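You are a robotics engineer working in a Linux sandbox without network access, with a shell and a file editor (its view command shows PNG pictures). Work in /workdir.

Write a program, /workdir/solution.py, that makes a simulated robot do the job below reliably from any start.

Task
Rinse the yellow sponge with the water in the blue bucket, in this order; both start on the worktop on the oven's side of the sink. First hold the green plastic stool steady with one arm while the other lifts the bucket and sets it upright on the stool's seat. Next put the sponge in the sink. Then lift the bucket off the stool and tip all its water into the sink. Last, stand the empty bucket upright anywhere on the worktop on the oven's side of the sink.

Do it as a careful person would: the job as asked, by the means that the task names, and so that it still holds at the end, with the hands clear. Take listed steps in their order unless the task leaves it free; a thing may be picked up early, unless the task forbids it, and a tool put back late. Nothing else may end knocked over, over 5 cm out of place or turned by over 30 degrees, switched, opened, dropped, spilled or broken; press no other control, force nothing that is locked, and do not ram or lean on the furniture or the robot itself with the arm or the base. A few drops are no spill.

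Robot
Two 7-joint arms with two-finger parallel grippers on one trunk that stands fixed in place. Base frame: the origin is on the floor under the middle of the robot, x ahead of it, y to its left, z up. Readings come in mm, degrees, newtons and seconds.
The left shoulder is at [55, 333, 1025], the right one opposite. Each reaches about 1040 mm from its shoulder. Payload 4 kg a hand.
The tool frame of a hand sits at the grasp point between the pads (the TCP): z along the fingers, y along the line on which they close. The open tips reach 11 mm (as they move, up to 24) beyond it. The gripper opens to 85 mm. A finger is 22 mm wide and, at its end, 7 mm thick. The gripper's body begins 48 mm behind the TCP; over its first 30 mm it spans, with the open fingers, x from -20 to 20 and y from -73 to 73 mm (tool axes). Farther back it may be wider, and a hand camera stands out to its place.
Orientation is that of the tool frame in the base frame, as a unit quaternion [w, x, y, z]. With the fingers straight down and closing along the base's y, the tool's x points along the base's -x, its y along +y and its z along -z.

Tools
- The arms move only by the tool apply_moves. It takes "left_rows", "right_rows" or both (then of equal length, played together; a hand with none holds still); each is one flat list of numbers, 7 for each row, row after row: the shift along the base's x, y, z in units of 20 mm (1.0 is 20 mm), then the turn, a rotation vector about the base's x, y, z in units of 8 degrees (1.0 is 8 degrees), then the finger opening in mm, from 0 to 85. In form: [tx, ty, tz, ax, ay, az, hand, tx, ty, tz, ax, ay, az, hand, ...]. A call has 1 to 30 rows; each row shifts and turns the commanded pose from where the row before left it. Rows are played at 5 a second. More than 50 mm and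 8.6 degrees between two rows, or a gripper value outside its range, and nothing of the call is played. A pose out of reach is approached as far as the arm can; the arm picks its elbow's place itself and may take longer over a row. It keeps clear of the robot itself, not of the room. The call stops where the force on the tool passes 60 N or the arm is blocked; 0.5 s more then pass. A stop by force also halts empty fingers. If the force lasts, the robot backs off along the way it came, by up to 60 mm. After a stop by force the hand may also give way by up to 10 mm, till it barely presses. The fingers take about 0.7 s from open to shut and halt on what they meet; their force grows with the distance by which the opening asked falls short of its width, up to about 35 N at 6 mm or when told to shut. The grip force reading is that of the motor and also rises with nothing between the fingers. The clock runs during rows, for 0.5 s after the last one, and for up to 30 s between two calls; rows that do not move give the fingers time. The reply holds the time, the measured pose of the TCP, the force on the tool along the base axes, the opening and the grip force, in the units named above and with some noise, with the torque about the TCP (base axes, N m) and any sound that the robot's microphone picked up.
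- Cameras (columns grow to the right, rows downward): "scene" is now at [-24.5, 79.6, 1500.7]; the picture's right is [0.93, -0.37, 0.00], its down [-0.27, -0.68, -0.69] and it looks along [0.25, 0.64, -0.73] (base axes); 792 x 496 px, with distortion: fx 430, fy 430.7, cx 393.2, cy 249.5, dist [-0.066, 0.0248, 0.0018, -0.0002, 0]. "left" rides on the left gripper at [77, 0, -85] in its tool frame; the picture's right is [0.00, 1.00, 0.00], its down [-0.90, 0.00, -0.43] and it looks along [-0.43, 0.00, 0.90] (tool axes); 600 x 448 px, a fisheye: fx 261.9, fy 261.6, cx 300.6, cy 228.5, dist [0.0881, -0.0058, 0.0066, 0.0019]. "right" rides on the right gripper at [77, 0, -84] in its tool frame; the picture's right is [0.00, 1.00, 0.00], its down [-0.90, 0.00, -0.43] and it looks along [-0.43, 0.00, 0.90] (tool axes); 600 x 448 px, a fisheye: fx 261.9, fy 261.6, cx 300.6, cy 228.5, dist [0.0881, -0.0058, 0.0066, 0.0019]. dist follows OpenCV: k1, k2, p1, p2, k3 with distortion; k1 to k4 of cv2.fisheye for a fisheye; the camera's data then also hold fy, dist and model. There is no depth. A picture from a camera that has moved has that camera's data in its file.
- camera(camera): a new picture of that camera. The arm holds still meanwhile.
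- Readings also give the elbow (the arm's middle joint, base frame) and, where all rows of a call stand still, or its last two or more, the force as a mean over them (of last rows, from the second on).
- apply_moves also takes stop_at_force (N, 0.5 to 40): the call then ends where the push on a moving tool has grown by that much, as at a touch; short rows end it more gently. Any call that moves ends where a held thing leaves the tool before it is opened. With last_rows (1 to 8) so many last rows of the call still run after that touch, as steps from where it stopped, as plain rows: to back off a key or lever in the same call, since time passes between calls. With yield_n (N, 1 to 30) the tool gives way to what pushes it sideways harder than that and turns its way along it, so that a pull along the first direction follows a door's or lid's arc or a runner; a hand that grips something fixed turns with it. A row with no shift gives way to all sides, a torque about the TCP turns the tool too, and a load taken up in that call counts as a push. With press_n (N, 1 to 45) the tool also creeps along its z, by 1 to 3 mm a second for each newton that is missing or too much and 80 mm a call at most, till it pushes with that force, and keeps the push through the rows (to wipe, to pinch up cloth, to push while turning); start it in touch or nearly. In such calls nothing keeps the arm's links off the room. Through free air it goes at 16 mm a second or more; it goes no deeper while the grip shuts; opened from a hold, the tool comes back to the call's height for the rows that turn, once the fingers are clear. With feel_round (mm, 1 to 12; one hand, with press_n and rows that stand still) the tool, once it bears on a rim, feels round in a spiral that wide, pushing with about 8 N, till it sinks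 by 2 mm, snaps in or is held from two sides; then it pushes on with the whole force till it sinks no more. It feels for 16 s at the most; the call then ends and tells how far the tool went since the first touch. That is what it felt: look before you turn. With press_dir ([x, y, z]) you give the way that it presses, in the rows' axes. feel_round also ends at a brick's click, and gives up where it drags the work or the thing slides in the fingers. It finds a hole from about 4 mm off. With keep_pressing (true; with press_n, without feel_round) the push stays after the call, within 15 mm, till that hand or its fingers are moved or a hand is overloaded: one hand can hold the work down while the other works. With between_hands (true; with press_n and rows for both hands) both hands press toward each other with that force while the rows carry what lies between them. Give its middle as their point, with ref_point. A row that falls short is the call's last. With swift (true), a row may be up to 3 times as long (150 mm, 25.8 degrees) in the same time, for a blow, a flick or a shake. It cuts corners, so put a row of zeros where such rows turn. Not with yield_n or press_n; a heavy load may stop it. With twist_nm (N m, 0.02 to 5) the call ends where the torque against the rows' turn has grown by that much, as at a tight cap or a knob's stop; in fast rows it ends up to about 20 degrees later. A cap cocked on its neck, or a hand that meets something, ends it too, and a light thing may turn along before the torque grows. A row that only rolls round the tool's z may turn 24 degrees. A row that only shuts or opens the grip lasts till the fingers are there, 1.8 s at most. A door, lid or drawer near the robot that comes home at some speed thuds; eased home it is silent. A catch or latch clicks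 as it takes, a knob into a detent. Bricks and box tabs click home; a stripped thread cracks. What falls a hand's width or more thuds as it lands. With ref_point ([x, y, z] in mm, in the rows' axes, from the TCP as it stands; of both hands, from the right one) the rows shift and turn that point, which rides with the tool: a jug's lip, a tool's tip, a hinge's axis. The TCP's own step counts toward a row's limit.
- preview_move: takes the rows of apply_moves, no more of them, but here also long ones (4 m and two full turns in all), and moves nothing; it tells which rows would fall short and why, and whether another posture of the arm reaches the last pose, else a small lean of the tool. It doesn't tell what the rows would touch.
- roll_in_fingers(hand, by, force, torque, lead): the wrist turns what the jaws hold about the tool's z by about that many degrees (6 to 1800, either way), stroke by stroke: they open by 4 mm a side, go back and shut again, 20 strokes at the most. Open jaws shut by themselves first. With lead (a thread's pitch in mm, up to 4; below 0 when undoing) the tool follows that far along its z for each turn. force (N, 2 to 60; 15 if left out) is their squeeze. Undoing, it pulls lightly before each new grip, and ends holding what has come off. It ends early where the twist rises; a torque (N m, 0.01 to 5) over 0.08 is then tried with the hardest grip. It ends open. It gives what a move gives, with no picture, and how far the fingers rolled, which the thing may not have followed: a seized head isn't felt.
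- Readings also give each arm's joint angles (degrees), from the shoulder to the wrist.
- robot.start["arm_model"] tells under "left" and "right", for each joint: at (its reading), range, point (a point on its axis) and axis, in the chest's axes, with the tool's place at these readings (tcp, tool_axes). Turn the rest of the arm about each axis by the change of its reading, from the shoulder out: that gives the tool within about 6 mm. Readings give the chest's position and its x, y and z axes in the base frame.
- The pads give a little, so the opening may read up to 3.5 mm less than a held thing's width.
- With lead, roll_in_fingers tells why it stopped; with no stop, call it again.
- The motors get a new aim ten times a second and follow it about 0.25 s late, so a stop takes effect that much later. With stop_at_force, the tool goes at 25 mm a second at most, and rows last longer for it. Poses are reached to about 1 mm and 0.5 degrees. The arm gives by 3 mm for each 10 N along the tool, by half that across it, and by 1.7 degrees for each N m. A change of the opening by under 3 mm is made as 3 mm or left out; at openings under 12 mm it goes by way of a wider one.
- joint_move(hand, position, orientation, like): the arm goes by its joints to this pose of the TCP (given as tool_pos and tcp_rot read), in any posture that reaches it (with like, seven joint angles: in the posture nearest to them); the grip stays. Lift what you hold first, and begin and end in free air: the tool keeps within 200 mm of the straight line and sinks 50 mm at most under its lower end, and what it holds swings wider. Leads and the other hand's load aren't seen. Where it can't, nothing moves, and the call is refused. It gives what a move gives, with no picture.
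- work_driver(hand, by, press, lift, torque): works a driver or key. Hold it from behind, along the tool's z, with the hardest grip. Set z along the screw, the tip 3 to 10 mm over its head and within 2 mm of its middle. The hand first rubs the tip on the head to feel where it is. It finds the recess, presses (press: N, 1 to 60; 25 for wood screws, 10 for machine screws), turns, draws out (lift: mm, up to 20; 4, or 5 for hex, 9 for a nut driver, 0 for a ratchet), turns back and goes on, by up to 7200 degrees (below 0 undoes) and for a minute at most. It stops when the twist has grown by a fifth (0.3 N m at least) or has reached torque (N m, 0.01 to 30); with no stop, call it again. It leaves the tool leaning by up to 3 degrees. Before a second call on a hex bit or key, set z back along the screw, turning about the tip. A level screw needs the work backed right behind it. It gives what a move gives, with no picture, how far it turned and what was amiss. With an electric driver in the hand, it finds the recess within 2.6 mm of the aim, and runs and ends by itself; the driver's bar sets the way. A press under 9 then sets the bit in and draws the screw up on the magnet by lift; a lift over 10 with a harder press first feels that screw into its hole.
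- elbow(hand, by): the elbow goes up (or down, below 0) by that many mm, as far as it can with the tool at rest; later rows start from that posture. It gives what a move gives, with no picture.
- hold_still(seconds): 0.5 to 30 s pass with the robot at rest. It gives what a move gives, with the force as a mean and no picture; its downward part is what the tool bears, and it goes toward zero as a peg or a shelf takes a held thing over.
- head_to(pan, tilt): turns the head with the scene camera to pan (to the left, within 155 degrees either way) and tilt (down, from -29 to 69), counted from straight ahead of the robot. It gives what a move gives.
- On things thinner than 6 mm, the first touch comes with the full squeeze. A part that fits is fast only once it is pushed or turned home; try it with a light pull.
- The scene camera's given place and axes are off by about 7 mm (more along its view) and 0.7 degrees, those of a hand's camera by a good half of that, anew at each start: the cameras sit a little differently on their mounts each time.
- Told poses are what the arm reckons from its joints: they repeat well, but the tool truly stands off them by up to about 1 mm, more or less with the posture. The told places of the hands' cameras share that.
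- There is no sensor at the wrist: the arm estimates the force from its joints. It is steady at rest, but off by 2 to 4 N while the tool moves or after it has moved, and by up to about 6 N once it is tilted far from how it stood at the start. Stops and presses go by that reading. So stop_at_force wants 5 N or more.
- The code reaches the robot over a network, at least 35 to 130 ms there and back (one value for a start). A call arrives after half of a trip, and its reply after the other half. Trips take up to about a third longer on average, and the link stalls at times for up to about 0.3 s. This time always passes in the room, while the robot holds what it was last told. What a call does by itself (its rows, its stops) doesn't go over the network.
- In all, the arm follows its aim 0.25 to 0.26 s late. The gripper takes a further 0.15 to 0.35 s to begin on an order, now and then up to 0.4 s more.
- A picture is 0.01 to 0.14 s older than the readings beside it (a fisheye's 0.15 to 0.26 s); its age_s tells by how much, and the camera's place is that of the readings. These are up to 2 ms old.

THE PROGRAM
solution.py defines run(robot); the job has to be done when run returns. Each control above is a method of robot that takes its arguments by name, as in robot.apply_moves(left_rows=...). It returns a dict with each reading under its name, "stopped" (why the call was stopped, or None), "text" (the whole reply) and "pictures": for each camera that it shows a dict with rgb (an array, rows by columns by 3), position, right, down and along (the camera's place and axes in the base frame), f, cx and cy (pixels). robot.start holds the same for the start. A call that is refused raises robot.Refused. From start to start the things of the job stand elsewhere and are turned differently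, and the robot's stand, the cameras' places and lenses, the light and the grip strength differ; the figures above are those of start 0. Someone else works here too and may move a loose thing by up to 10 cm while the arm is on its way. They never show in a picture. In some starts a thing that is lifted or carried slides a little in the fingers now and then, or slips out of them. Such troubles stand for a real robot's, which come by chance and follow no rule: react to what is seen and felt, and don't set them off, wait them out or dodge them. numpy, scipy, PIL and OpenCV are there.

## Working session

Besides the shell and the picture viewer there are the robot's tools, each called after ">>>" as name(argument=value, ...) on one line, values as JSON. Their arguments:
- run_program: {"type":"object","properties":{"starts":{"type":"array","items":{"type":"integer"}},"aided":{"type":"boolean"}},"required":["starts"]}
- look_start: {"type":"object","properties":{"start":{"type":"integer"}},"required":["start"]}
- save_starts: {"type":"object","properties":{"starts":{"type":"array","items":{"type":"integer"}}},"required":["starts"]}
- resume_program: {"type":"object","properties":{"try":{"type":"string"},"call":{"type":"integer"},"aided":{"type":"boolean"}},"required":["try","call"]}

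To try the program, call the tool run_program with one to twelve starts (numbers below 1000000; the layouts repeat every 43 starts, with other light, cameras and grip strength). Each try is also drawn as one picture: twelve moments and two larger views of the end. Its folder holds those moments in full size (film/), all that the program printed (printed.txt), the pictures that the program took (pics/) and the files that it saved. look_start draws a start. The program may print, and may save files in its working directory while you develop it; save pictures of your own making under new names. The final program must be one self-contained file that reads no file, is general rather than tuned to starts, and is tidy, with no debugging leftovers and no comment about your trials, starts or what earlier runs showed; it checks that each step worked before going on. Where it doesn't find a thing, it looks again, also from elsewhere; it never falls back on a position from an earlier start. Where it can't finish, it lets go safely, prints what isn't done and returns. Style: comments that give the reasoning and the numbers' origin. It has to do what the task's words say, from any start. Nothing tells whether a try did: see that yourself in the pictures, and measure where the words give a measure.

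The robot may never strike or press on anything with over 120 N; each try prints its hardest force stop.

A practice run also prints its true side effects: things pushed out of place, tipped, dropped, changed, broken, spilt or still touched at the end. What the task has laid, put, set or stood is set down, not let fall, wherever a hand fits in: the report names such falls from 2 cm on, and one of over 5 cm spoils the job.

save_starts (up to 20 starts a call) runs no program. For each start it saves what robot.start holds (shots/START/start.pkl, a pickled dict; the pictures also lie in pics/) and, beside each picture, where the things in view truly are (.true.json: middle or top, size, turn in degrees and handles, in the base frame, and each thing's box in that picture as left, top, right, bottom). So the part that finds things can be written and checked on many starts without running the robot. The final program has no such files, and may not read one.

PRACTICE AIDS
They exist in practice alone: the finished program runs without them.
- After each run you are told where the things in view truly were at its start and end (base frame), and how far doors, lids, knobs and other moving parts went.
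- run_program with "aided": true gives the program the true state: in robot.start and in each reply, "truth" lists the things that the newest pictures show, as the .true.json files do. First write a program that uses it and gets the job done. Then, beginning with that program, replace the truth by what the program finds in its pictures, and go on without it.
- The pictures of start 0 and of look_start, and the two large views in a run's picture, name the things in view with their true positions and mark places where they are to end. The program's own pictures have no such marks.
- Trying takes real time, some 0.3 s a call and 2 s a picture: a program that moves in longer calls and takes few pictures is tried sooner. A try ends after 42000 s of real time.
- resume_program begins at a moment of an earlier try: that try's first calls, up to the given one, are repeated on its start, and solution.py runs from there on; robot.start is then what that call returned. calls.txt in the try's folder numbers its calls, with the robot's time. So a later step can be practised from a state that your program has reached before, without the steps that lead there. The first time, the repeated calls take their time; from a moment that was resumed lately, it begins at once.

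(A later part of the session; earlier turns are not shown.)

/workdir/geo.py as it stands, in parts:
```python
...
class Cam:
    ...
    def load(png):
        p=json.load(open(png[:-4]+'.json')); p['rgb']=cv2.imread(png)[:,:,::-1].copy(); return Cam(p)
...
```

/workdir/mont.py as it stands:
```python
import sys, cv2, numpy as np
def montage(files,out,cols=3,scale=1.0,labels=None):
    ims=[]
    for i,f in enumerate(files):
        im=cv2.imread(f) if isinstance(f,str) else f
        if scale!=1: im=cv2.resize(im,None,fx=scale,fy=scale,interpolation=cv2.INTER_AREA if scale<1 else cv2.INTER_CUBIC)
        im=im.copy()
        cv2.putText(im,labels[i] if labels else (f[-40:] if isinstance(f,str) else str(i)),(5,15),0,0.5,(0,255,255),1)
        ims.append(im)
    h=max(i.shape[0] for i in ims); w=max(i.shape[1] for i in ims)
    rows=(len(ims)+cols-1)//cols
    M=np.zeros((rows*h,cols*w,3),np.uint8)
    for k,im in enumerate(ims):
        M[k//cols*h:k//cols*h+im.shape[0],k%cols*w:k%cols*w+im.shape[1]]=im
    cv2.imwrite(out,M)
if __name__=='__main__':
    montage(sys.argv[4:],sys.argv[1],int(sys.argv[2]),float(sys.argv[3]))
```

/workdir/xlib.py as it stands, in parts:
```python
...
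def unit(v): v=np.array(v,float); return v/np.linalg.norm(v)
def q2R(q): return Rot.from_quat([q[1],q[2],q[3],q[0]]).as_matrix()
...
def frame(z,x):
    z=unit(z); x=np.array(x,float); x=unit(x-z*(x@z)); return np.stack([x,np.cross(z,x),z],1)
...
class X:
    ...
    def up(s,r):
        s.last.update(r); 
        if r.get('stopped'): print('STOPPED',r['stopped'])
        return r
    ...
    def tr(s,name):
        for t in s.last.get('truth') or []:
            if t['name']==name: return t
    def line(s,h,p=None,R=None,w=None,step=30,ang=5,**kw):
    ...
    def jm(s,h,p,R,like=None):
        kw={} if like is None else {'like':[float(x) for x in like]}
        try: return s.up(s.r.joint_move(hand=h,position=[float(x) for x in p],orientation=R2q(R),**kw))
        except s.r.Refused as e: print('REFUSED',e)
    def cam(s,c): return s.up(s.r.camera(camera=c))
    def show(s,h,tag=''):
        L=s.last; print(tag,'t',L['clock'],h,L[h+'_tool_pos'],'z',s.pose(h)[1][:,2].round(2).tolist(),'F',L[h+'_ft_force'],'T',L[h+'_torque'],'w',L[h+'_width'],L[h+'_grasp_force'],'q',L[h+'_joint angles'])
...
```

View /workdir/v/a.png

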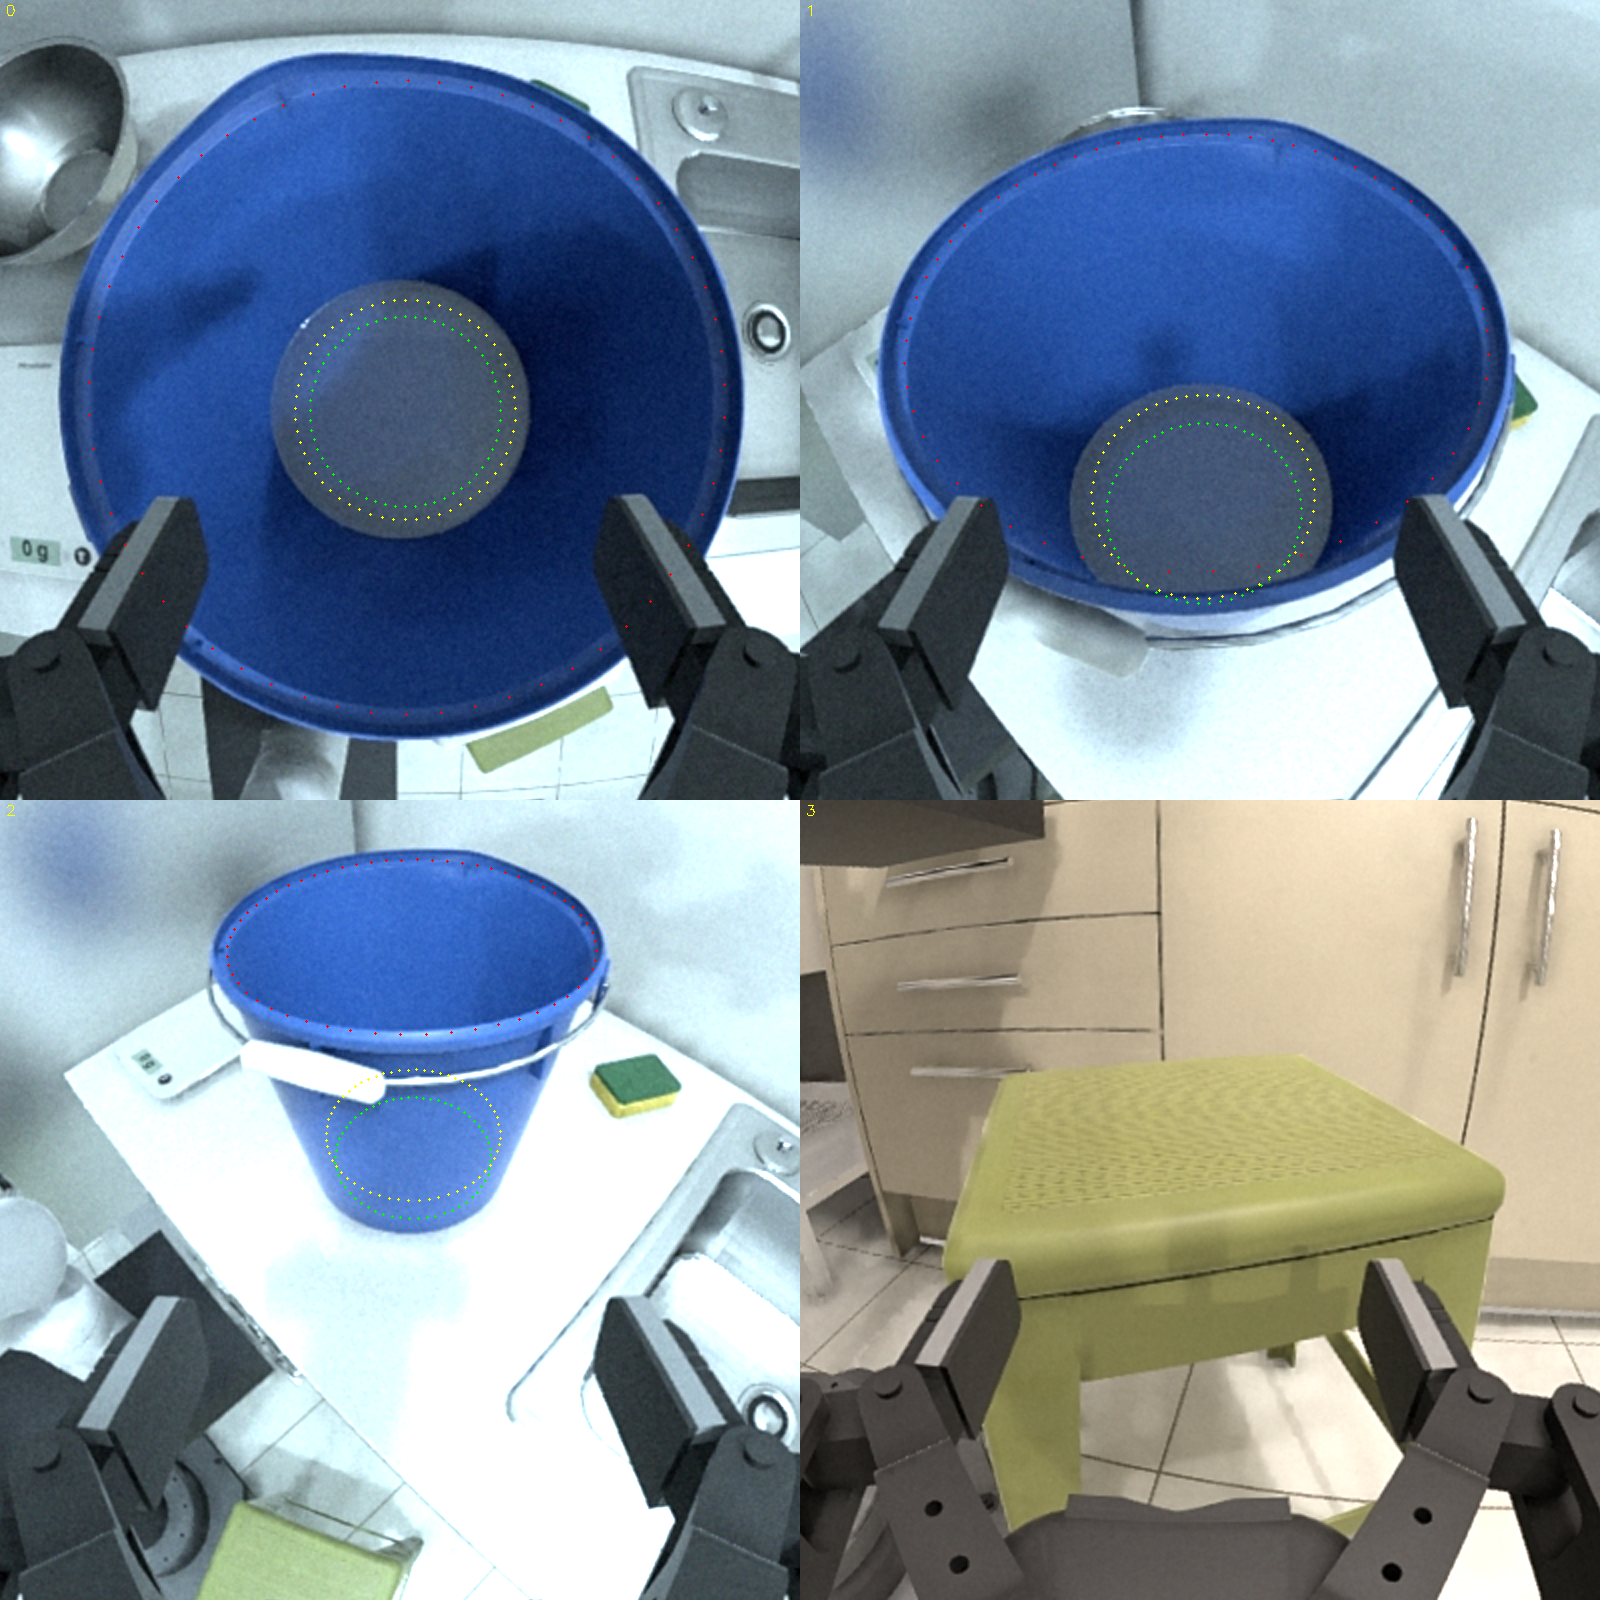

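```bash
cd /workdir; cat > e2.py <<'E'
def bstate(x,h,tag):
    x.up(x.r.hold_still(seconds=1.0)); x.show(h,tag)
    b=x.tr('bucket'); print('    bucket',b and {k:b[k] for k in('centre','yaw','tilt','foot_top_z')}, (x.tr('bucket handle') or {}).get('now'))
def run(robot):
    x=X(robot); h='left'
    x.up(robot.head_to(pan=75,tilt=35)); x.cam('scene')
    b=np.array([166,711,1175.])
    x.line(h,[350,560,1250])
    for az,depth,tilt in ((-20,30,7),(-20,10,7),(55,30,7),(55,10,7),(55,42,7)):
        bb=x.tr('bucket'); b[:2]=bb['centre'][:2]
        e=np.array([np.cos(np.radians(az)),np.sin(np.radians(az)),0]); t=np.cross([0,0,1],e)
        z=unit(-np.array([0,0,1.])-e*np.tan(np.radians(tilt))); R=frame(z,-t)
        g=b+e*136+z*depth
        x.line(h,g-z*(depth+45),R,w=60); bstate(x,h,'above')
        x.line(h,g,R,step=15); x.line(h,w=0); bstate(x,h,f'grip {az} {depth}'); x.cam(h)
        x.line(h,g+[0,0,70],R,step=5); bstate(x,h,'lifted'); x.cam(h); x.cam('scene'); x.up(robot.hold_still(seconds=5)); bstate(x,h,'later')
        x.line(h,g,R,step=5); bstate(x,h,'down')
        x.line(h,w=60); x.line(h,g-z*(depth+45),R); bstate(x,h,'free')
E
cat xlib.py e2.py > solution.py
```

```text
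(no output)
```

>>> run_program(starts=[12], aided=true)

```text
start 12: the program ran to its end; ended at 137 s after 88 calls; force stops 0; side effects: bucket is still touched; picture: runs/007_start12/film.png
truly, at the start (base frame, mm): plastic stool middle [392.0, 209.0, 225.0], turned -154.0 degrees; bucket middle [166.0, 711.0, 1042.0], turned 22.0 degrees; green stool seat top [392.0, 209.0, 450.0], turned -154.0 degrees; sponge middle [296.0, 967.0, 926.0]; sink bowl inside top [672.0, 793.0, 740.0], turned 0.0 degrees; sink bowl middle [672.0, 794.0, 752.0], turned 0.0 degrees; left baking unit worktop top [44.0, 788.0, 910.0], turned 0.0 degrees; bucket handle middle [216.0, 588.0, 1148.0], turned to 93.0 degrees (shut 93.0, open -93.0)
truly, at the end (base frame, mm): plastic stool middle [392.0, 209.0, 225.0], turned -154.0 degrees; bucket middle [169.0, 700.0, 1042.0], turned 29.0 degrees; green stool seat top [392.0, 209.0, 450.0], turned -154.0 degrees; sponge middle [296.0, 967.0, 926.0]; sink bowl inside top [672.0, 793.0, 740.0], turned 0.0 degrees; sink bowl middle [672.0, 794.0, 752.0], turned 0.0 degrees; left baking unit worktop top [44.0, 788.0, 910.0], turned 0.0 degrees; bucket handle middle [233.0, 584.0, 1148.0], turned to 93.0 degrees (shut 93.0, open -93.0); top baking unit drawer middle [6.0, 725.0, 787.0], slid to 0.0 (shut 0.0, open 475.0); plug middle [483.0, 1022.0, 926.0], turned 0.0 degrees; kitchen scale tare button middle [-124.0, 574.0, 929.0], slid to -0.0 (shut 0.0, open 2.0)
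truly, parts that move: bucket handle turns from 93 (shut) to -93 (open) degrees: 93 at the start, 74.3 to 93 on the way, 93 at the end; top baking unit drawer slides from 0 (shut) to 475 (open) mm: 0 at the start, 0 to 0 on the way, 0 at the end; kitchen scale tare button slides from 0 (shut) to 2 (open) mm: -0 at the start, -0 to -0 on the way, -0 at the end
lt': 0, 'foot_top_z': [910.0, 1175.0]} 93.0
later t 103.8 left [272.6, 699.0, 1203.2] z [-0.1, 0.04, -0.99] F [2.5, 0.6, -1.8] T [0.07, 0.33, 0.21] w 0.0 27.4 q [-15.7, 36.9, 98.4, 57.9, -36.6, 117.4, -175.2]
    bucket {'centre': [158.0, 696.0, 1042.0], 'yaw': 29.0, 'tilt': 0, 'foot_top_z': [910.0, 1175.0]} 93.0
down t 106.1 left [270.8, 700.3, 1202.2] z [-0.1, 0.04, -0.99] F [2.0, 0.1, -0.9] T [0.06, 0.14, 0.11] w 0.0 27.2 q [-16.0, 37.0, 98.5, 58.0, -36.7, 117.4, -175.7]
    bucket {'centre': [158.0, 696.0, 1042.0], 'yaw': 29.0, 'tilt': 0, 'foot_top_z': [910.0, 1175.0]} 93.0
free t 109.8 left [270.2, 701.4, 1201.4] z [-0.1, 0.04, -0.99] F [1.5, 0.2, -1.2] T [-0.03, 0.04, 0.12] w 60.1 0.1 q [-15.8, 37.6, 100.1, 58.6, -37.6, 117.2, -175.3]
    bucket {'centre': [158.0, 696.0, 1042.0], 'yaw': 29.0, 'tilt': 0, 'foot_top_z': [910.0, 1175.0]} 93.0
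above t 112.2 left [269.3, 701.8, 1201.3] z [-0.1, 0.05, -0.99] F [1.5, 0.2, -2.0] T [0.06, 0.05, 0.09] w 60.1 0.1 q [-15.9, 37.6, 100.1, 58.6, -37.6, 117.3, -175.6]
    bucket {'centre': [158.0, 696.0, 1042.0], 'yaw': 29.0, 'tilt': 0, 'foot_top_z': [910.0, 1175.0]} 93.0
grip 55 42 t 116.1 left [267.4, 704.2, 1197.5] z [-0.1, 0.05, -0.99] F [0.2, 0.5, -2.7] T [-0.03, 0.07, 0.05] w 0.0 28.2 q [-16.2, 38.6, 101.7, 59.4, -38.8, 117.2, -175.2]
    bucket {'centre': [158.0, 696.0, 1042.0], 'yaw': 29.0, 'tilt': 0, 'foot_top_z': [910.0, 1175.0]} 93.0
lifted t 118.5 left [266.3, 705.5, 1197.5] z [-0.1, 0.05, -0.99] F [0.2, 1.3, -1.6] T [-0.18, -0.05, 0.03] w 0.0 28.2 q [-16.5, 38.7, 101.6, 59.2, -38.9, 117.3, -175.6]
    bucket {'centre': [158.0, 696.0, 1042.0], 'yaw': 29.0, 'tilt': 0, 'foot_top_z': [910.0, 1175.0]} 93.0
later t 125.8 left [266.3, 705.5, 1197.5] z [-0.1, 0.05, -0.99] F [0.2, 1.2, -1.6] T [-0.17, -0.06, 0.02] w 0.0 28.0 q [-16.5, 38.7, 101.6, 59.2, -38.9, 117.3, -175.6]
    bucket {'centre': [158.0, 696.0, 1042.0], 'yaw': 29.0, 'tilt': 0, 'foot_top_z': [910.0, 1175.0]} 93.0
down t 132.8 left [232.0, 735.3, 1150.3] z [-0.1, 0.07, -0.99] F [1.9, -0.4, -1.5] T [0.08, 0.27, 0.14] w 0.0 28.2 q [-22.0, 50.5, 117.0, 69.3, -51.0, 117.6, -175.3]
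    bucket {'centre': [158.0, 696.0, 1042.0], 'yaw': 29.0, 'tilt': 0, 'foot_top_z': [910.0, 1175.0]} 93.0
free t 136.8 left [231.5, 735.4, 1150.7] z [-0.1, 0.08, -0.99] F [-1.5, 0.5, 0.2] T [0.05, -0.11, 0.12] w 59.8 0.0 q [-21.8, 50.4, 117.2, 69.7, -51.1, 117.3, -175.4]
    bucket {'centre': [169.0, 700.0, 1042.0], 'yaw': 29.0, 'tilt': 0, 'foot_top_z': [910.0, 1175.0]} 93.0
```

```bash
cd /workdir; head -28 runs/007_start12/printed.txt | cut -c1-200; python3 mont.py v/a.png 3 0.9 $(ls runs/007_start12/pics/*.png | grep -v 000_ | sed -n 2,7p)
```

```text
above t 8.2 left [299.8, 663.5, 1220.5] z [-0.12, 0.04, -0.99] F [2.7, 0.9, -2.1] T [-0.11, 0.41, 0.03] w 60.5 0.0 q [-10.3, 28.5, 81.6, 55.4, -23.6, 115.5, -170.9]
    bucket {'centre': [166.0, 711.0, 1042.0], 'yaw': 22.0, 'tilt': 0, 'foot_top_z': [910.0, 1175.0]} 93.0
grip -20 30 t 13.2 left [289.9, 665.9, 1144.9] z [-0.12, 0.04, -0.99] F [3.8, 2.6, -0.1] T [-0.01, 0.51, -0.17] w 18.7 36.5 q [-2.3, 29.2, 85.3, 73.5, -22.1, 100.7, -167.9]
    bucket {'centre': [162.0, 712.0, 1043.0], 'yaw': 22.0, 'tilt': 0, 'foot_top_z': [910.0, 1175.0]} 93.0
lifted t 18.5 left [290.6, 665.8, 1215.3] z [-0.1, 0.04, -0.99] F [2.4, 1.0, -14.3] T [-0.2, -1.18, 0.07] w 20.2 37.1 q [-9.3, 27.8, 83.6, 58.3, -23.9, 113.7, -170.0]
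    bucket {'centre': [178.0, 700.0, 1094.0], 'yaw': 26.0, 'tilt': 9, 'foot_top_z': [933.0, 1255.0]} 93.0
later t 25.8 left [290.5, 666.4, 1215.6] z [-0.1, 0.05, -0.99] F [1.6, 1.6, -14.6] T [-0.42, -1.37, -0.04] w 20.2 37.4 q [-9.0, 27.6, 83.8, 58.6, -23.8, 113.2, -170.0]
    bucket {'centre': [178.0, 701.0, 1094.0], 'yaw': 26.0, 'tilt': 9, 'foot_top_z': [931.0, 1256.0]} 93.0
down t 31.3 left [289.0, 666.4, 1147.4] z [-0.13, 0.04, -0.99] F [-0.7, -0.6, -7.6] T [0.23, 0.45, 0.13] w 15.8 32.7 q [-3.0, 29.1, 84.9, 72.8, -22.1, 101.5, -168.4]
    bucket {'centre': [162.0, 707.0, 1043.0], 'yaw': 25.0, 'tilt': 0, 'foot_top_z': [910.0, 1176.0]} 84.5
free t 36.6 left [299.2, 661.6, 1216.9] z [-0.1, 0.04, -0.99] F [2.2, 2.6, -1.7] T [-0.32, 0.25, 0.08] w 60.5 0.0 q [-9.1, 28.1, 82.8, 57.3, -24.1, 114.3, -170.3]
    bucket {'centre': [162.0, 707.0, 1042.0], 'yaw': 25.0, 'tilt': 0, 'foot_top_z': [910.0, 1175.0]} 93.0
above t 38.9 left [295.2, 658.6, 1220.2] z [-0.11, 0.04, -0.99] F [1.7, 2.4, -1.4] T [-0.22, 0.21, -0.06] w 60.5 0.0 q [-8.4, 27.7, 83.2, 57.3, -23.1, 114.6, -170.2]
    bucket {'centre': [162.0, 707.0, 1042.0], 'yaw': 25.0, 'tilt': 0, 'foot_top_z': [910.0, 1175.0]} 93.0
grip -20 10 t 43.4 left [289.3, 660.8, 1164.7] z [-0.12, 0.04, -0.99] F [4.2, -1.0, -0.6] T [-0.12, 0.24, 0.03] w 20.5 36.9 q [-2.6, 27.8, 85.1, 70.6, -21.6, 103.8, -169.3]
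    bucket {'centre': [159.0, 709.0, 1042.0], 'yaw': 24.0, 'tilt': 0, 'foot_top_z': [910.0, 1175.0]} 93.0
lifted t 48.7 left [288.5, 661.9, 1231.9] z [-0.09, 0.04, -1.0] F [0.9, 1.9, -13.5] T [-0.42, -0.81, 0.02] w 8.6 37.0 q [-11.1, 26.8, 82.4, 55.0, -24.1, 116.5, -170.0]
    bucket {'centre': [202.0, 683.0, 1069.0], 'yaw': 32.0, 'tilt': 19, 'foot_top_z': [880.0, 1257.0]} 77.1
later t 56.0 left [288.5, 661.9, 1231.9] z [-0.09, 0.04, -1.0] F [1.0, 2.2, -13.4] T [-0.43, -0.77, 0.02] w 8.6 37.4 q [-11.0, 26.8, 82.4, 55.0, -24.1, 116.5, -170.0]
    bucket {'centre': [202.0, 683.0, 1069.0], 'yaw': 32.0, 'tilt': 19, 'foot_top_z': [880.0, 1257.0]} 77.1
down t 60.9 left [289.2, 659.5, 1170.1] z [-0.16, 0.04, -0.99] F [3.8, 2.0, 4.5] T [-0.51, 0.97, -0.03] w 12.2 34.8 q [-2.9, 28.8, 84.6, 68.5, -20.2, 105.5, -169.7]
    bucket {'centre': [158.0, 696.0, 1042.0], 'yaw': 29.0, 'tilt': 0, 'foot_top_z': [910.0, 1175.0]} 74.3
free t 65.2 left [294.5, 658.6, 1217.7] z [-0.1, 0.05, -0.99] F [0.1, 3.4, 0.3] T [-0.36, 0.0, 0.03] w 60.1 0.2 q [-7.5, 26.8, 83.1, 58.8, -22.9, 113.2, -170.6]
    bucket {'centre': [158.0, 696.0, 1042.0], 'yaw': 29.0, 'tilt': 0, 'foot_top_z': [910.0, 1175.0]} 93.0
above t 68.0 left [285.5, 683.5, 1216.8] z [-0.11, 0.03, -0.99] F [0.8, 1.0, -0.1] T [-0.16, 0.09, 0.04] w 60.1 0.1 q [-14.9, 32.1, 88.2, 54.5, -30.2, 117.6, -175.4]
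    bucket {'centre': [158.0, 696.0, 1042.0], 'yaw': 29.0, 'tilt': 0, 'foot_top_z': [910.0, 1175.0]} 93.0
grip 55 30 t 71.9 left [282.0, 687.4, 1212.6] z [-0.11, 0.03, -0.99] F [1.0, 2.3, -1.6] T [-0.24, 0.33, 0.04] w 0.0 28.9 q [-14.6, 33.5, 91.9, 55.9, -32.1, 117.3, -175.4]
    bucket {'centre': [158.0, 696.0, 1042.0], 'yaw': 29.0, 'tilt': 0, 'foot_top_z': [910.0, 1175.0]} 93.0
```

View /workdir/v/a.png

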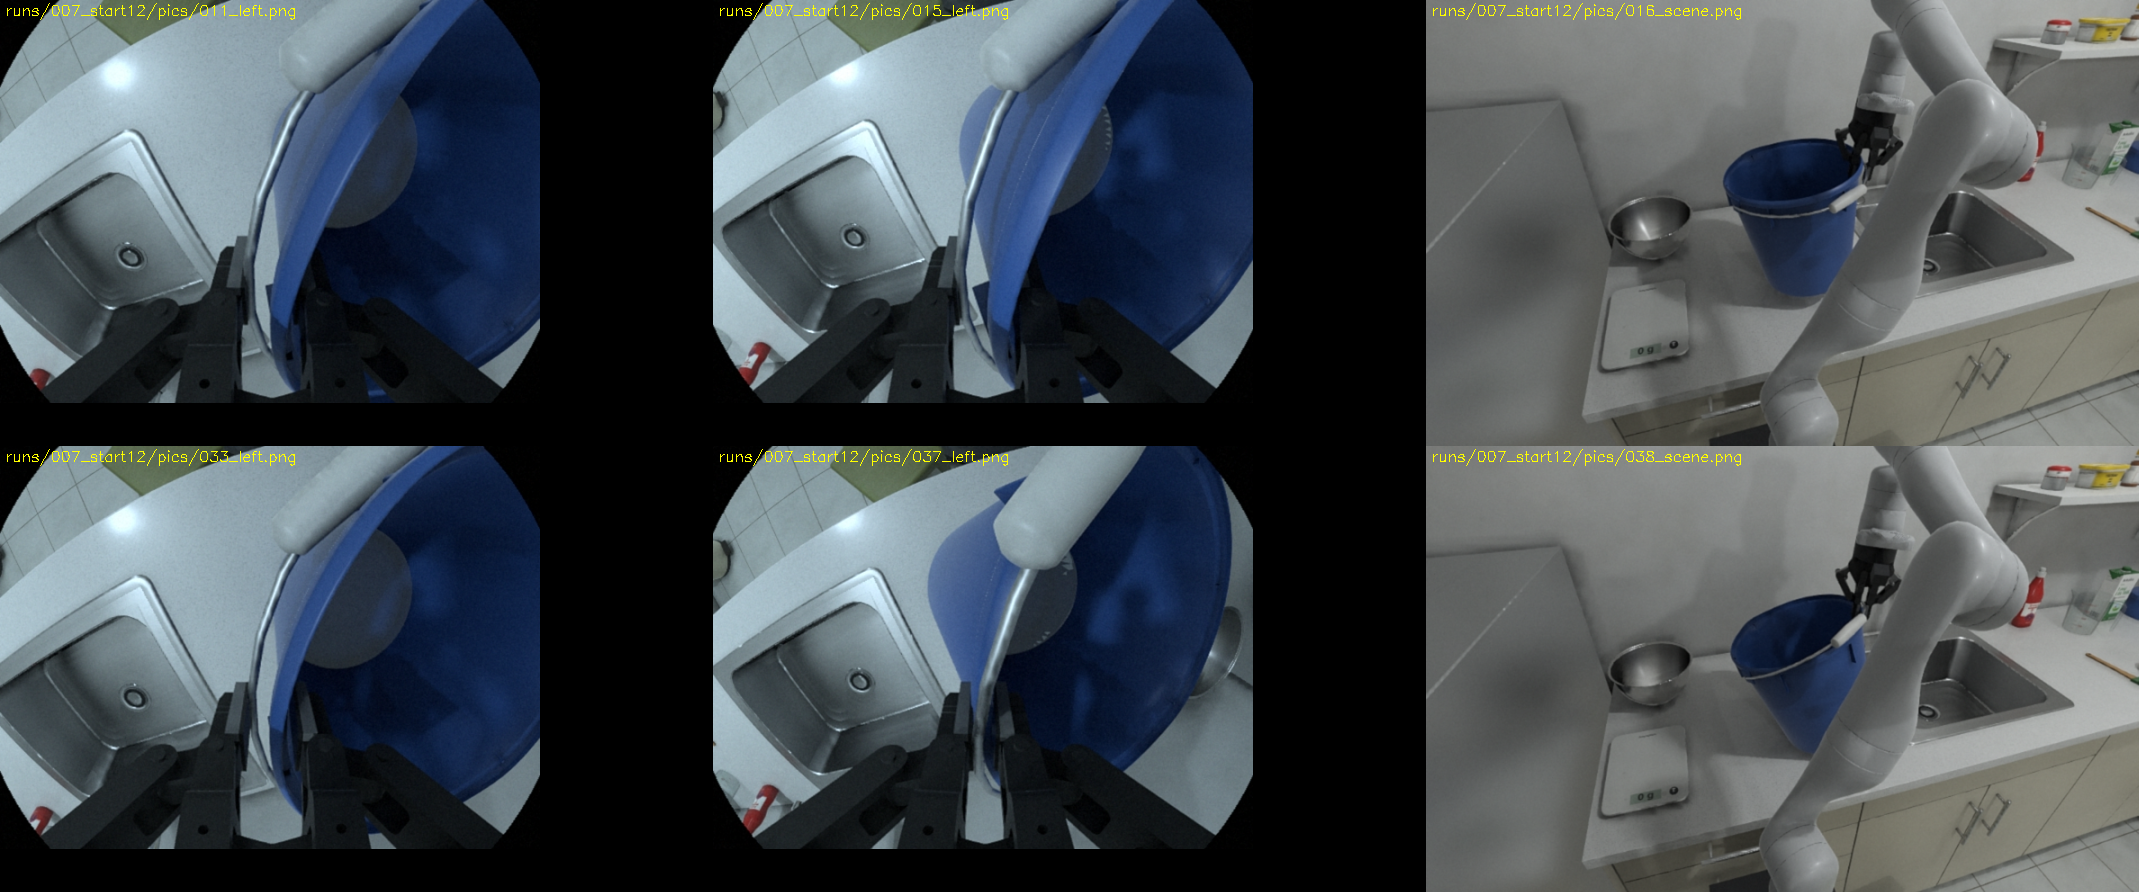

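```bash
cd /workdir
python3 - <<'E'
import pickle,numpy as np
from scipy.spatial.transform import Rotation as Rot
np.set_printoptions(precision=2,suppress=True,linewidth=150)
for s in (0,5,29):
  d=pickle.load(open(f'shots/{s}/start.pkl','rb'))
  for h in('left','right'):
    m=d['arm_model'][h]; P=np.array(m['point']);A=np.array(m['axis']);t=np.array(m['tcp']);X=np.array(m['tool_axes'])
    for i in range(7):
        R=Rot.from_rotvec(A[i]/np.linalg.norm(A[i])*np.radians(-m['at'][i])).as_matrix(); o=P[i].copy()
        P[i+1:]=(P[i+1:]-o)@R.T+o; A[i+1:]=A[i+1:]@R.T; t=R@(t-o)+o; X=X@R.T
    print(s,h,P.round(1).tolist(),A.round(2).tolist(),t,X.round(2).tolist())
E
```

```text
0 left [[60.0, 330.0, -128.4], [60.0, 335.3, 0.0], [60.0, 341.8, 210.4], [60.0, 335.4, 420.7], [60.0, 329.0, 629.2], [60.0, 328.8, 735.1], [60.0, 328.7, 902.6]] [[0.0, 0.0, -1.0], [-0.0, 1.0, 0.0], [0.0, -0.0, 1.0], [-0.0, 1.0, 0.0], [-0.0, 0.0, 1.0], [-0.0, 1.0, -0.0], [0.0, 0.0, 1.0]] [  59.96  328.78 1044.58] [[-1.0, -0.0, 0.0], [0.0, -1.0, 0.0], [0.0, 0.0, 1.0]]
0 right [[60.0, -330.0, -128.4], [60.0, -335.4, 0.0], [60.0, -341.8, 210.4], [59.9, -335.4, 420.8], [60.0, -329.0, 629.2], [60.0, -328.8, 735.2], [60.0, -328.6, 902.7]] [[0.0, 0.0, 1.0], [0.0, 1.0, 0.0], [0.0, -0.0, -1.0], [-0.0, 1.0, 0.0], [0.0, -0.0, -1.0], [0.0, 1.0, -0.0], [0.0, -0.0, -1.0]] [  60.05 -328.66 1044.71] [[-1.0, 0.0, -0.0], [-0.0, -1.0, 0.0], [-0.0, 0.0, 1.0]]
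5 left [[60.0, 330.0, -128.4], [60.0, 335.3, 0.0], [60.0, 341.7, 210.4], [60.0, 335.4, 420.7], [59.9, 329.0, 629.2], [59.9, 328.9, 735.1], [59.9, 328.7, 902.5]] [[0.0, 0.0, -1.0], [-0.0, 1.0, 0.0], [-0.0, 0.0, 1.0], [-0.0, 1.0, 0.0], [-0.0, 0.0, 1.0], [-0.0, 1.0, -0.0], [-0.0, -0.0, 1.0]] [  59.93  328.62 1044.63] [[-1.0, -0.0, -0.0], [0.0, -1.0, -0.0], [-0.0, -0.0, 1.0]]
5 right [[60.0, -330.0, -128.4], [60.0, -335.4, 0.0], [60.0, -341.7, 210.4], [60.1, -335.4, 420.8], [60.1, -329.1, 629.2], [60.0, -328.8, 735.1], [59.9, -328.7, 902.6]] [[0.0, 0.0, 1.0], [0.0, 1.0, 0.0], [-0.0, 0.0, -1.0], [0.0, 1.0, -0.0], [-0.0, -0.0, -1.0], [-0.0, 1.0, 0.0], [-0.0, 0.0, -1.0]] [  59.96 -328.66 1044.6 ] [[-1.0, 0.0, 0.0], [-0.0, -1.0, -0.0], [0.0, -0.0, 1.0]]
29 left [[60.0, 330.0, -128.4], [60.0, 335.4, 0.0], [60.0, 341.8, 210.4], [60.0, 335.3, 420.7], [60.0, 329.0, 629.1], [60.0, 328.8, 735.0], [60.0, 328.6, 902.4]] [[0.0, 0.0, -1.0], [-0.0, 1.0, 0.0], [0.0, 0.0, 1.0], [-0.0, 1.0, -0.0], [0.0, 0.0, 1.0], [-0.0, 1.0, -0.0], [0.0, 0.0, 1.0]] [  60.04  328.62 1044.54] [[-1.0, -0.0, 0.0], [0.0, -1.0, 0.0], [0.0, 0.0, 1.0]]
29 right [[60.0, -330.0, -128.4], [60.0, -335.3, 0.0], [60.0, -341.8, 210.4], [60.0, -335.4, 420.7], [59.9, -329.0, 629.1], [59.9, -328.8, 735.1], [59.9, -328.7, 902.6]] [[0.0, 0.0, 1.0], [0.0, 1.0, 0.0], [-0.0, 0.0, -1.0], [0.0, 1.0, -0.0], [-0.0, 0.0, -1.0], [0.0, 1.0, 0.0], [0.0, -0.0, -1.0]] [  59.95 -328.6  1044.58] [[-1.0, 0.0, -0.0], [-0.0, -1.0, 0.0], [-0.0, 0.0, 1.0]]
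```

```bash
cd /workdir; cat > kin.py <<'E'
import numpy as np
def rz(a):
    c,s=np.cos(a),np.sin(a); R=np.zeros(np.shape(a)+(3,3)); R[...,0,0]=R[...,1,1]=c; R[...,1,0]=s; R[...,0,1]=-s; R[...,2,2]=1; return R
def ry(a):
    c,s=np.cos(a),np.sin(a); R=np.zeros(np.shape(a)+(3,3)); R[...,0,0]=R[...,2,2]=c; R[...,0,2]=s; R[...,2,0]=-s; R[...,1,1]=1; return R
def rx(a):
    c,s=np.cos(a),np.sin(a); R=np.zeros(np.shape(a)+(3,3)); R[...,1,1]=R[...,2,2]=c; R[...,2,1]=s; R[...,1,2]=-s; R[...,0,0]=1; return R
def tp(R): return np.swapaxes(R,-1,-2)
def nrm(v): return v/np.maximum(np.linalg.norm(v,axis=-1,keepdims=True),1e-9)
def wrap(a): return (a+np.pi)%(2*np.pi)-np.pi
UP,FO,HA=420.8,314.4,309.5
LO=np.radians([-175,-126,-175,2,-175,-117,-175]); HI=np.radians([175,126,175,145,175,117,175])
FL=np.diag([-1.,-1,1])
class Arm:
    def __init__(s,h):
        m=s.m=1 if h=='left' else -1; s.S=np.array([60,330*m,1024.8]); s.sg=np.array([-m,1,m,1,m,1,m]); s.d1=11.8*m; s.d2=-12.8*m
    def frames(s,q):
        a=q*s.sg; R1=rz(a[...,0]); R2=R1@ry(a[...,1]); R3=R2@rz(a[...,2]); R4=R3@ry(a[...,3]); R5=R4@rz(a[...,4]); R7=R5@ry(a[...,5])@rz(a[...,6])@FL
        E=s.S+s.d1*R2[...,1]+UP*R2[...,2]; W=E+s.d2*R3[...,1]+FO*R4[...,2]
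        return R2,R3,R4,R5,R7,E,W,W+HA*R7[...,2]
    def fk(s,q):
        f=s.frames(q); return f[7],f[4]
    def ik(s,p,R,sw,b2,b6):
        W=p-HA*R[...,2]; off=0
        for it in range(5):
            d=W-s.S-off; L=np.linalg.norm(d,axis=-1); n=d/L[...,None]
            e1=nrm(np.array([0,0,1.])-n*n[...,2:]); e2=np.cross(n,e1)
            ca=np.clip((UP**2+L*L-FO**2)/(2*UP*L),-1,1); u=n*ca[...,None]+np.sqrt(1-ca*ca)[...,None]*(e1*np.cos(sw)[...,None]+e2*np.sin(sw)[...,None])
            a2=b2*np.arccos(np.clip(u[...,2],-1,1)); a1=np.arctan2(b2*u[...,1],b2*u[...,0]); R2=rz(a1)@ry(a2)
            f=np.einsum('...ji,...j->...i',R2,nrm(d-UP*u)); a4=np.arccos(np.clip(f[...,2],-1,1)); a3=np.arctan2(f[...,1],f[...,0]); R3=R2@rz(a3)
            off=s.d1*R2[...,1]+s.d2*R3[...,1]
        M=tp(R3@ry(a4))@R@FL
        a6=b6*np.arccos(np.clip(M[...,2,2],-1,1)); a5=np.arctan2(b6*M[...,1,2],b6*M[...,0,2]); a7=np.arctan2(b6*M[...,2,1],-b6*M[...,2,0])
        q=np.stack([a1,a2,a3,a4,a5,a6,a7],-1)*s.sg
        err=np.linalg.norm(s.fk(q)[0]-p,axis=-1)
        return q,err
    def allik(s,p,R,n=36):
        sw,b2,b6=[g.ravel() for g in np.meshgrid(np.linspace(-np.pi,np.pi,n,endpoint=False),[1,-1],[1,-1])]
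        q,e=s.ik(np.broadcast_to(p,(len(sw),3)),np.broadcast_to(R,(len(sw),3,3)),sw,b2,b6)
        ok=(e<1)&(q>LO).all(1)&(q<HI).all(1); return q[ok],sw[ok]
E
python3 - <<'E'
import pickle,numpy as np
from kin import *
from xlib import q2R
np.set_printoptions(precision=1,suppress=True,linewidth=150)
for s in (0,5,29,8):
  d=pickle.load(open(f'shots/{s}/start.pkl','rb'))
  for h in('left','right'):
    A=Arm(h); q=np.radians(d[h+'_joint angles']); p,R=A.fk(q); print(p-d[h+'_tool_pos'],np.abs(R-q2R(d[h+'_tcp_rot'])).max().round(3))
    Q,sw=A.allik(p,R,360); k=np.abs(Q-q).max(1).argmin(); print(len(Q),np.degrees(Q[k]-q))
E
cat > e3.py <<'E'
def bstate(x,h,tag,wait=0.6):
    x.up(x.r.hold_still(seconds=wait)); L=x.last
    b=x.tr('bucket'); print(tag,'t',L['clock'],L[h+'_tool_pos'],'F',L[h+'_ft_force'],'T',L[h+'_torque'],'w',L[h+'_width'],'| bucket',b and [b[k] for k in('centre','yaw','tilt')], (x.tr('bucket handle') or {}).get('now'))
def best(A,p,R,q0):
    Q,sw=A.allik(p,R); m=np.minimum(Q-LO,HI-Q).min(1)
    c=-np.minimum(m,0.3)*10+np.abs(sw)*.5+np.abs(Q-q0).sum(1)*.05
    return Q[c.argmin()]
def run(robot):
    x=X(robot); h='left'; A=Arm(h)
    x.up(robot.head_to(pan=75,tilt=35)); x.cam('scene')
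    b=np.array([238,737,1175.])
    x.line(h,[380,560,1270])
    for az,depth,tilt,lean in ((-130,30,7,0),(-130,42,7,0),(-130,20,7,0),(-130,36,0,0),(-130,36,15,0),(-130,25,7,30),(-130,20,7,45),(-130,25,7,-30)):
        bb=x.tr('bucket'); b[:2]=bb['centre'][:2]
        az=bb['yaw']+134
        e=np.array([np.cos(np.radians(az)),np.sin(np.radians(az)),0]); t=np.cross([0,0,1],e)
        z=unit(-np.array([0,0,1.])-e*np.tan(np.radians(tilt))); g=b+e*137+z*depth
        R=frame(z,t)@ry(np.radians(lean)); pre=g-z*(depth+45)
        q0=np.radians(x.last[h+'_joint angles']); q=best(A,pre,R,q0); t0=x.last['clock']
        r=x.jm(h,pre,R,np.degrees(q)); print('JM',np.degrees(q-q0),x.last['clock']-t0,np.array(x.last[h+'_joint angles'])-np.degrees(q))
        x.line(h,w=50)
        x.line(h,g,R,step=15); x.line(h,w=0); bstate(x,h,f'grip {depth} {tilt} {lean}')
        x.line(h,g+[0,0,70],R,step=5); bstate(x,h,'  lifted'); x.cam(h); bstate(x,h,'  later',5)
        x.line(h,g,R,step=5); bstate(x,h,'  down')
        x.line(h,w=50); x.line(h,pre,R); bstate(x,h,'  free')
E
cat xlib.py kin.py e3.py > solution.py
```

```text
[-0.3  0.6  0.2] 0.001
512 [-1.  -0.  -0.8 -0.  -0.1  0.   0.1]
[0.5 0.3 0.6] 0.002
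475 [-0.   0.  -0.1 -0.   0.1 -0.  -0. ]
[-0.1  0.7  0.2] 0.001
566 [-0.1 -0.  -0.1 -0.   0.  -0.  -0. ]
[-0.1 -0.3 -0.6] 0.001
439 [-0.1  0.  -0.2 -0.   0.1 -0.  -0.1]
[ 0.1 -0.1 -0.3] 0.002
227 [-0.  0. -0. -0.  0. -0. -0.]
[-0.1 -0.4  0.2] 0.001
565 [-0.2 -0.  -0.3 -0.   0.  -0.  -0.1]
[-0.3 -0.5 -0. ] 0.001
501 [ 1.7  0.   2.   0.1 -0.2  0.   0.2]
[ 0.3 -0.4  0.3] 0.002
407 [-0.2  0.  -0.5 -0.   0.3 -0.  -0.1]
```

>>> run_program(starts=[32], aided=true)

```text
start 32: the program ran to its end; ended at 229 s after 115 calls; force stops 0; side effects: none; picture: runs/008_start32/film.png
truly, at the start (base frame, mm): plastic stool middle [558.0, 320.0, 225.0], turned -1.0 degrees; bucket middle [238.0, 737.0, 1042.0], turned 96.0 degrees; green stool seat top [558.0, 320.0, 450.0], turned -1.0 degrees; sink bowl inside top [622.0, 793.0, 740.0], turned 0.0 degrees; sink bowl middle [622.0, 794.0, 752.0], turned 0.0 degrees; left baking unit worktop top [-6.0, 788.0, 910.0], turned 0.0 degrees; bucket handle middle [370.0, 750.0, 1148.0], turned to 93.0 degrees (shut 93.0, open -93.0)
truly, at the end (base frame, mm): plastic stool middle [558.0, 320.0, 225.0], turned -1.0 degrees; bucket middle [187.0, 757.0, 1042.0], turned 120.0 degrees; green stool seat top [558.0, 320.0, 450.0], turned -1.0 degrees; sink bowl inside top [622.0, 793.0, 740.0], turned 0.0 degrees; sink bowl middle [622.0, 794.0, 752.0], turned 0.0 degrees; left baking unit worktop top [-6.0, 788.0, 910.0], turned 0.0 degrees; bucket handle middle [302.0, 823.0, 1148.0], turned to 93.0 degrees (shut 93.0, open -93.0); kitchen scale tare button middle [-145.0, 631.0, 929.0], slid to -0.0 (shut 0.0, open 2.0)
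truly, parts that move: bucket handle turns from 93 (shut) to -93 (open) degrees: 93 at the start, 93 to 93 on the way, 93 at the end; kitchen scale tare button slides from 0 (shut) to 2 (open) mm: -0 at the start, -0 to -0 on the way, -0 at the end; top baking unit drawer slides from 0 (shut) to 475 (open) mm: 0 at the start, 0 to 0 on the way, 0 at the end
.7] F [0.5, 0.1, 0.3] T [0.0, 0.24, -0.05] w 50.4 | bucket [[200.0, 758.0, 1042.0], 116.0, 0] 93.0
JM [ 72.9  -4.6  76.8  -4.4 -12.5   8.4  -0.7] 4.0 [ 1.6 -2.1 -1.6 -0.1  2.2 -0.7 -2.6]
grip 25 7 30 t 156.5 [154.2, 633.3, 1150.3] F [0.2, 1.4, 1.7] T [0.52, -0.03, 0.31] w 9.7 | bucket [[199.0, 757.0, 1042.0], 116.0, 0] 93.0
  lifted t 161.8 [154.3, 630.6, 1220.4] F [-0.2, -1.2, -12.3] T [-0.84, 0.31, 0.13] w 16.3 | bucket [[176.0, 712.0, 1071.0], 122.0, 21] 93.0
  later t 167.4 [154.3, 630.6, 1220.5] F [-0.2, -1.3, -12.1] T [-0.83, 0.32, 0.14] w 16.3 | bucket [[176.0, 712.0, 1071.0], 122.0, 21] 93.0
  down t 172.1 [153.2, 634.0, 1153.2] F [-1.9, -0.2, 3.7] T [0.67, -0.24, 0.35] w 9.2 | bucket [[196.0, 759.0, 1042.0], 117.0, 0] 93.0
  free t 177.3 [152.1, 624.1, 1216.1] F [0.4, -0.9, 1.5] T [0.08, 0.18, 0.05] w 50.4 | bucket [[195.0, 757.0, 1042.0], 117.0, 0] 93.0
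JM [  4.   -0.4  17.2   2.7 -13.6   3.3  11.1] 1.5999999999999943 [ 0.4  0.6  1.2 -0.1 -0.4  0.5  0.7]
grip 20 7 45 t 183.7 [151.6, 630.8, 1155.6] F [-2.5, 1.0, 3.4] T [0.5, 0.07, 0.29] w 10.3 | bucket [[194.0, 756.0, 1042.0], 117.0, 0] 93.0
  lifted t 188.2 [151.5, 627.8, 1224.0] F [-0.6, -0.3, -10.6] T [-0.78, 0.26, 0.05] w 13.6 | bucket [[175.0, 710.0, 1070.0], 124.0, 21] 93.0
  later t 193.7 [151.5, 627.8, 1224.0] F [-0.6, -0.5, -10.4] T [-0.77, 0.31, 0.07] w 13.6 | bucket [[175.0, 710.0, 1070.0], 124.0, 21] 93.0
  down t 198.2 [151.1, 630.6, 1157.8] F [-1.7, -3.6, 0.5] T [0.52, -0.11, 0.35] w 9.9 | bucket [[196.0, 755.0, 1043.0], 116.0, 0] 93.0
  free t 202.7 [149.1, 622.3, 1218.2] F [-0.3, -1.0, 1.0] T [0.11, 0.06, 0.22] w 49.7 | bucket [[195.0, 756.0, 1042.0], 116.0, 0] 93.0
REFUSED it found no way there; nothing moved
JM [ 59.7  25.6  25.6  -0.6  51.2  -2.  -28.6] 0.0 [-59.7 -25.6 -25.6   0.6 -51.2   2.   28.6]
grip 25 7 -30 t 209.7 [149.7, 630.5, 1150.8] F [4.5, -1.1, 1.5] T [0.77, 0.14, -0.47] w 8.7 | bucket [[193.0, 755.0, 1043.0], 117.0, 0] 93.0
  lifted t 214.2 [148.8, 629.5, 1220.7] F [1.2, -1.2, -12.4] T [-1.0, 0.58, -0.17] w 16.1 | bucket [[179.0, 708.0, 1071.0], 117.0, 21] 93.0
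  later t 219.8 [148.8, 629.5, 1220.7] F [1.3, -1.2, -12.4] T [-0.97, 0.61, -0.17] w 16.1 | bucket [[179.0, 708.0, 1071.0], 117.0, 21] 93.0
  down t 224.5 [148.6, 630.0, 1154.4] F [0.9, -1.7, 7.8] T [0.08, 0.11, -0.01] w 8.1 | bucket [[187.0, 757.0, 1042.0], 120.0, 0] 93.0
  free t 228.5 [147.0, 621.5, 1215.5] F [1.9, -1.0, 0.8] T [-0.01, 0.29, -0.11] w 49.9 | bucket [[187.0, 757.0, 1042.0], 120.0, 0] 93.0
```

```bash
cd /workdir; head -30 runs/008_start32/printed.txt | grep -v -E "later|free" | cut -c1-200; python3 mont.py v/a.png 3 0.9 $(ls runs/008_start32/pics/*left.png | grep -v 000_ | sed -n 1,6p)
```

```text
JM [-41.6 -19.2  -0.7  32.2  -2.9 -18.7 260.3] 13.8 [ 3.   0.   2.8 -0.1  0.2  0.1 -0.1]
grip 30 7 0 t 24.0 [152.7, 635.1, 1145.2] F [3.4, -1.2, 2.0] T [0.47, 0.05, -0.34] w 7.1 | bucket [[236.0, 735.0, 1042.0], 97.0, 0] 93.0
  lifted t 29.4 [151.4, 635.4, 1214.9] F [0.8, -1.3, -12.3] T [-0.78, 1.2, 0.3] w 14.5 | bucket [[205.0, 712.0, 1076.0], 102.0, 17] 93.0
  down t 39.5 [152.6, 634.9, 1148.3] F [-1.6, -1.3, -0.7] T [0.19, -0.09, 0.26] w 6.9 | bucket [[230.0, 740.0, 1043.0], 100.0, 0] 93.0
JM [-6.6 -0.4 -6.3 -0.  -0.1  0.1 -3.7] 0.8999999999999986 [ 6.7 -0.1  5.9  0.1  0.6  0.1 -0.7]
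grip 42 7 0 t 50.8 [153.1, 633.1, 1132.9] F [2.0, -1.8, 1.1] T [0.27, -0.02, -0.28] w 14.0 | bucket [[227.0, 743.0, 1042.0], 102.0, 0] 93.0
  lifted t 55.5 [151.7, 633.4, 1203.8] F [1.5, -1.5, -9.8] T [-0.49, 0.81, 0.0] w 30.4 | bucket [[201.0, 713.0, 1069.0], 106.0, 20] 93.0
  down t 65.8 [153.5, 633.7, 1139.2] F [0.2, -2.6, 7.0] T [-0.03, 0.28, 0.22] w 14.0 | bucket [[225.0, 747.0, 1042.0], 104.0, 0] 93.0
JM [-9.5  0.1 -9.4 -1.2 -0.2  0.2 -4.2] 1.0 [ 9.8 -0.4  8.7  0.3  0.8 -0.1 -1. ]
grip 20 7 0 t 76.0 [154.6, 632.7, 1154.8] F [2.4, -2.6, 0.5] T [0.63, 0.01, -0.35] w 8.5 | bucket [[220.0, 748.0, 1043.0], 107.0, 0] 93.0
  lifted t 80.7 [152.7, 633.1, 1223.7] F [1.1, -1.5, -10.0] T [-0.62, 0.64, -0.03] w 13.1 | bucket [[190.0, 709.0, 1070.0], 110.0, 21] 93.0
  down t 90.8 [153.7, 632.8, 1157.6] F [0.8, -1.8, 0.8] T [0.28, 0.24, 0.08] w 8.1 | bucket [[216.0, 750.0, 1042.0], 108.0, 0] 93.0
JM [-10.5   5.9 -11.4  -6.1   1.1   7.1  -5. ] 1.0999999999999943 [10.8 -0.3 11.4  0.4 -0.3 -0.1  0.5]
grip 36 0 0 t 100.6 [152.8, 628.4, 1139.9] F [4.3, -2.3, 2.6] T [0.32, 0.17, -0.42] w 14.0 | bucket [[209.0, 747.0, 1042.0], 111.0, 0] 93.0
  lifted t 105.8 [149.5, 629.6, 1208.9] F [0.8, -1.5, -12.9] T [-0.9, 1.03, 0.08] w 21.2 | bucket [[184.0, 717.0, 1070.0], 115.0, 19] 93.0
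  down t 115.9 [150.9, 629.7, 1148.5] F [1.0, -2.0, 11.6] T [0.83, -0.01, 0.18] w 9.7 | bucket [[204.0, 749.0, 1042.0], 112.0, 0] 93.0
JM [-16.7 -12.9 -13.9  13.5  -2.3 -15.3  -1.2] 1.5 [ 3.9  0.1  2.7 -0.1  0.8  0.1 -1.2]
grip 36 15 0 t 127.3 [151.7, 631.4, 1138.7] F [-0.5, -2.6, 0.6] T [-0.43, 0.19, 0.03] w 18.9 | bucket [[200.0, 757.0, 1042.0], 116.0, 0] 93.0
  lifted t 132.7 [151.0, 633.2, 1211.9] F [0.0, -1.6, -11.5] T [-0.91, 0.55, 0.03] w 36.8 | bucket [[181.0, 721.0, 1070.0], 118.0, 20] 93.0
  down t 143.1 [152.7, 632.2, 1139.9] F [-0.3, -1.7, -4.4] T [-0.26, 0.24, 0.07] w 19.6 | bucket [[200.0, 758.0, 1042.0], 116.0, 0] 93.0
```

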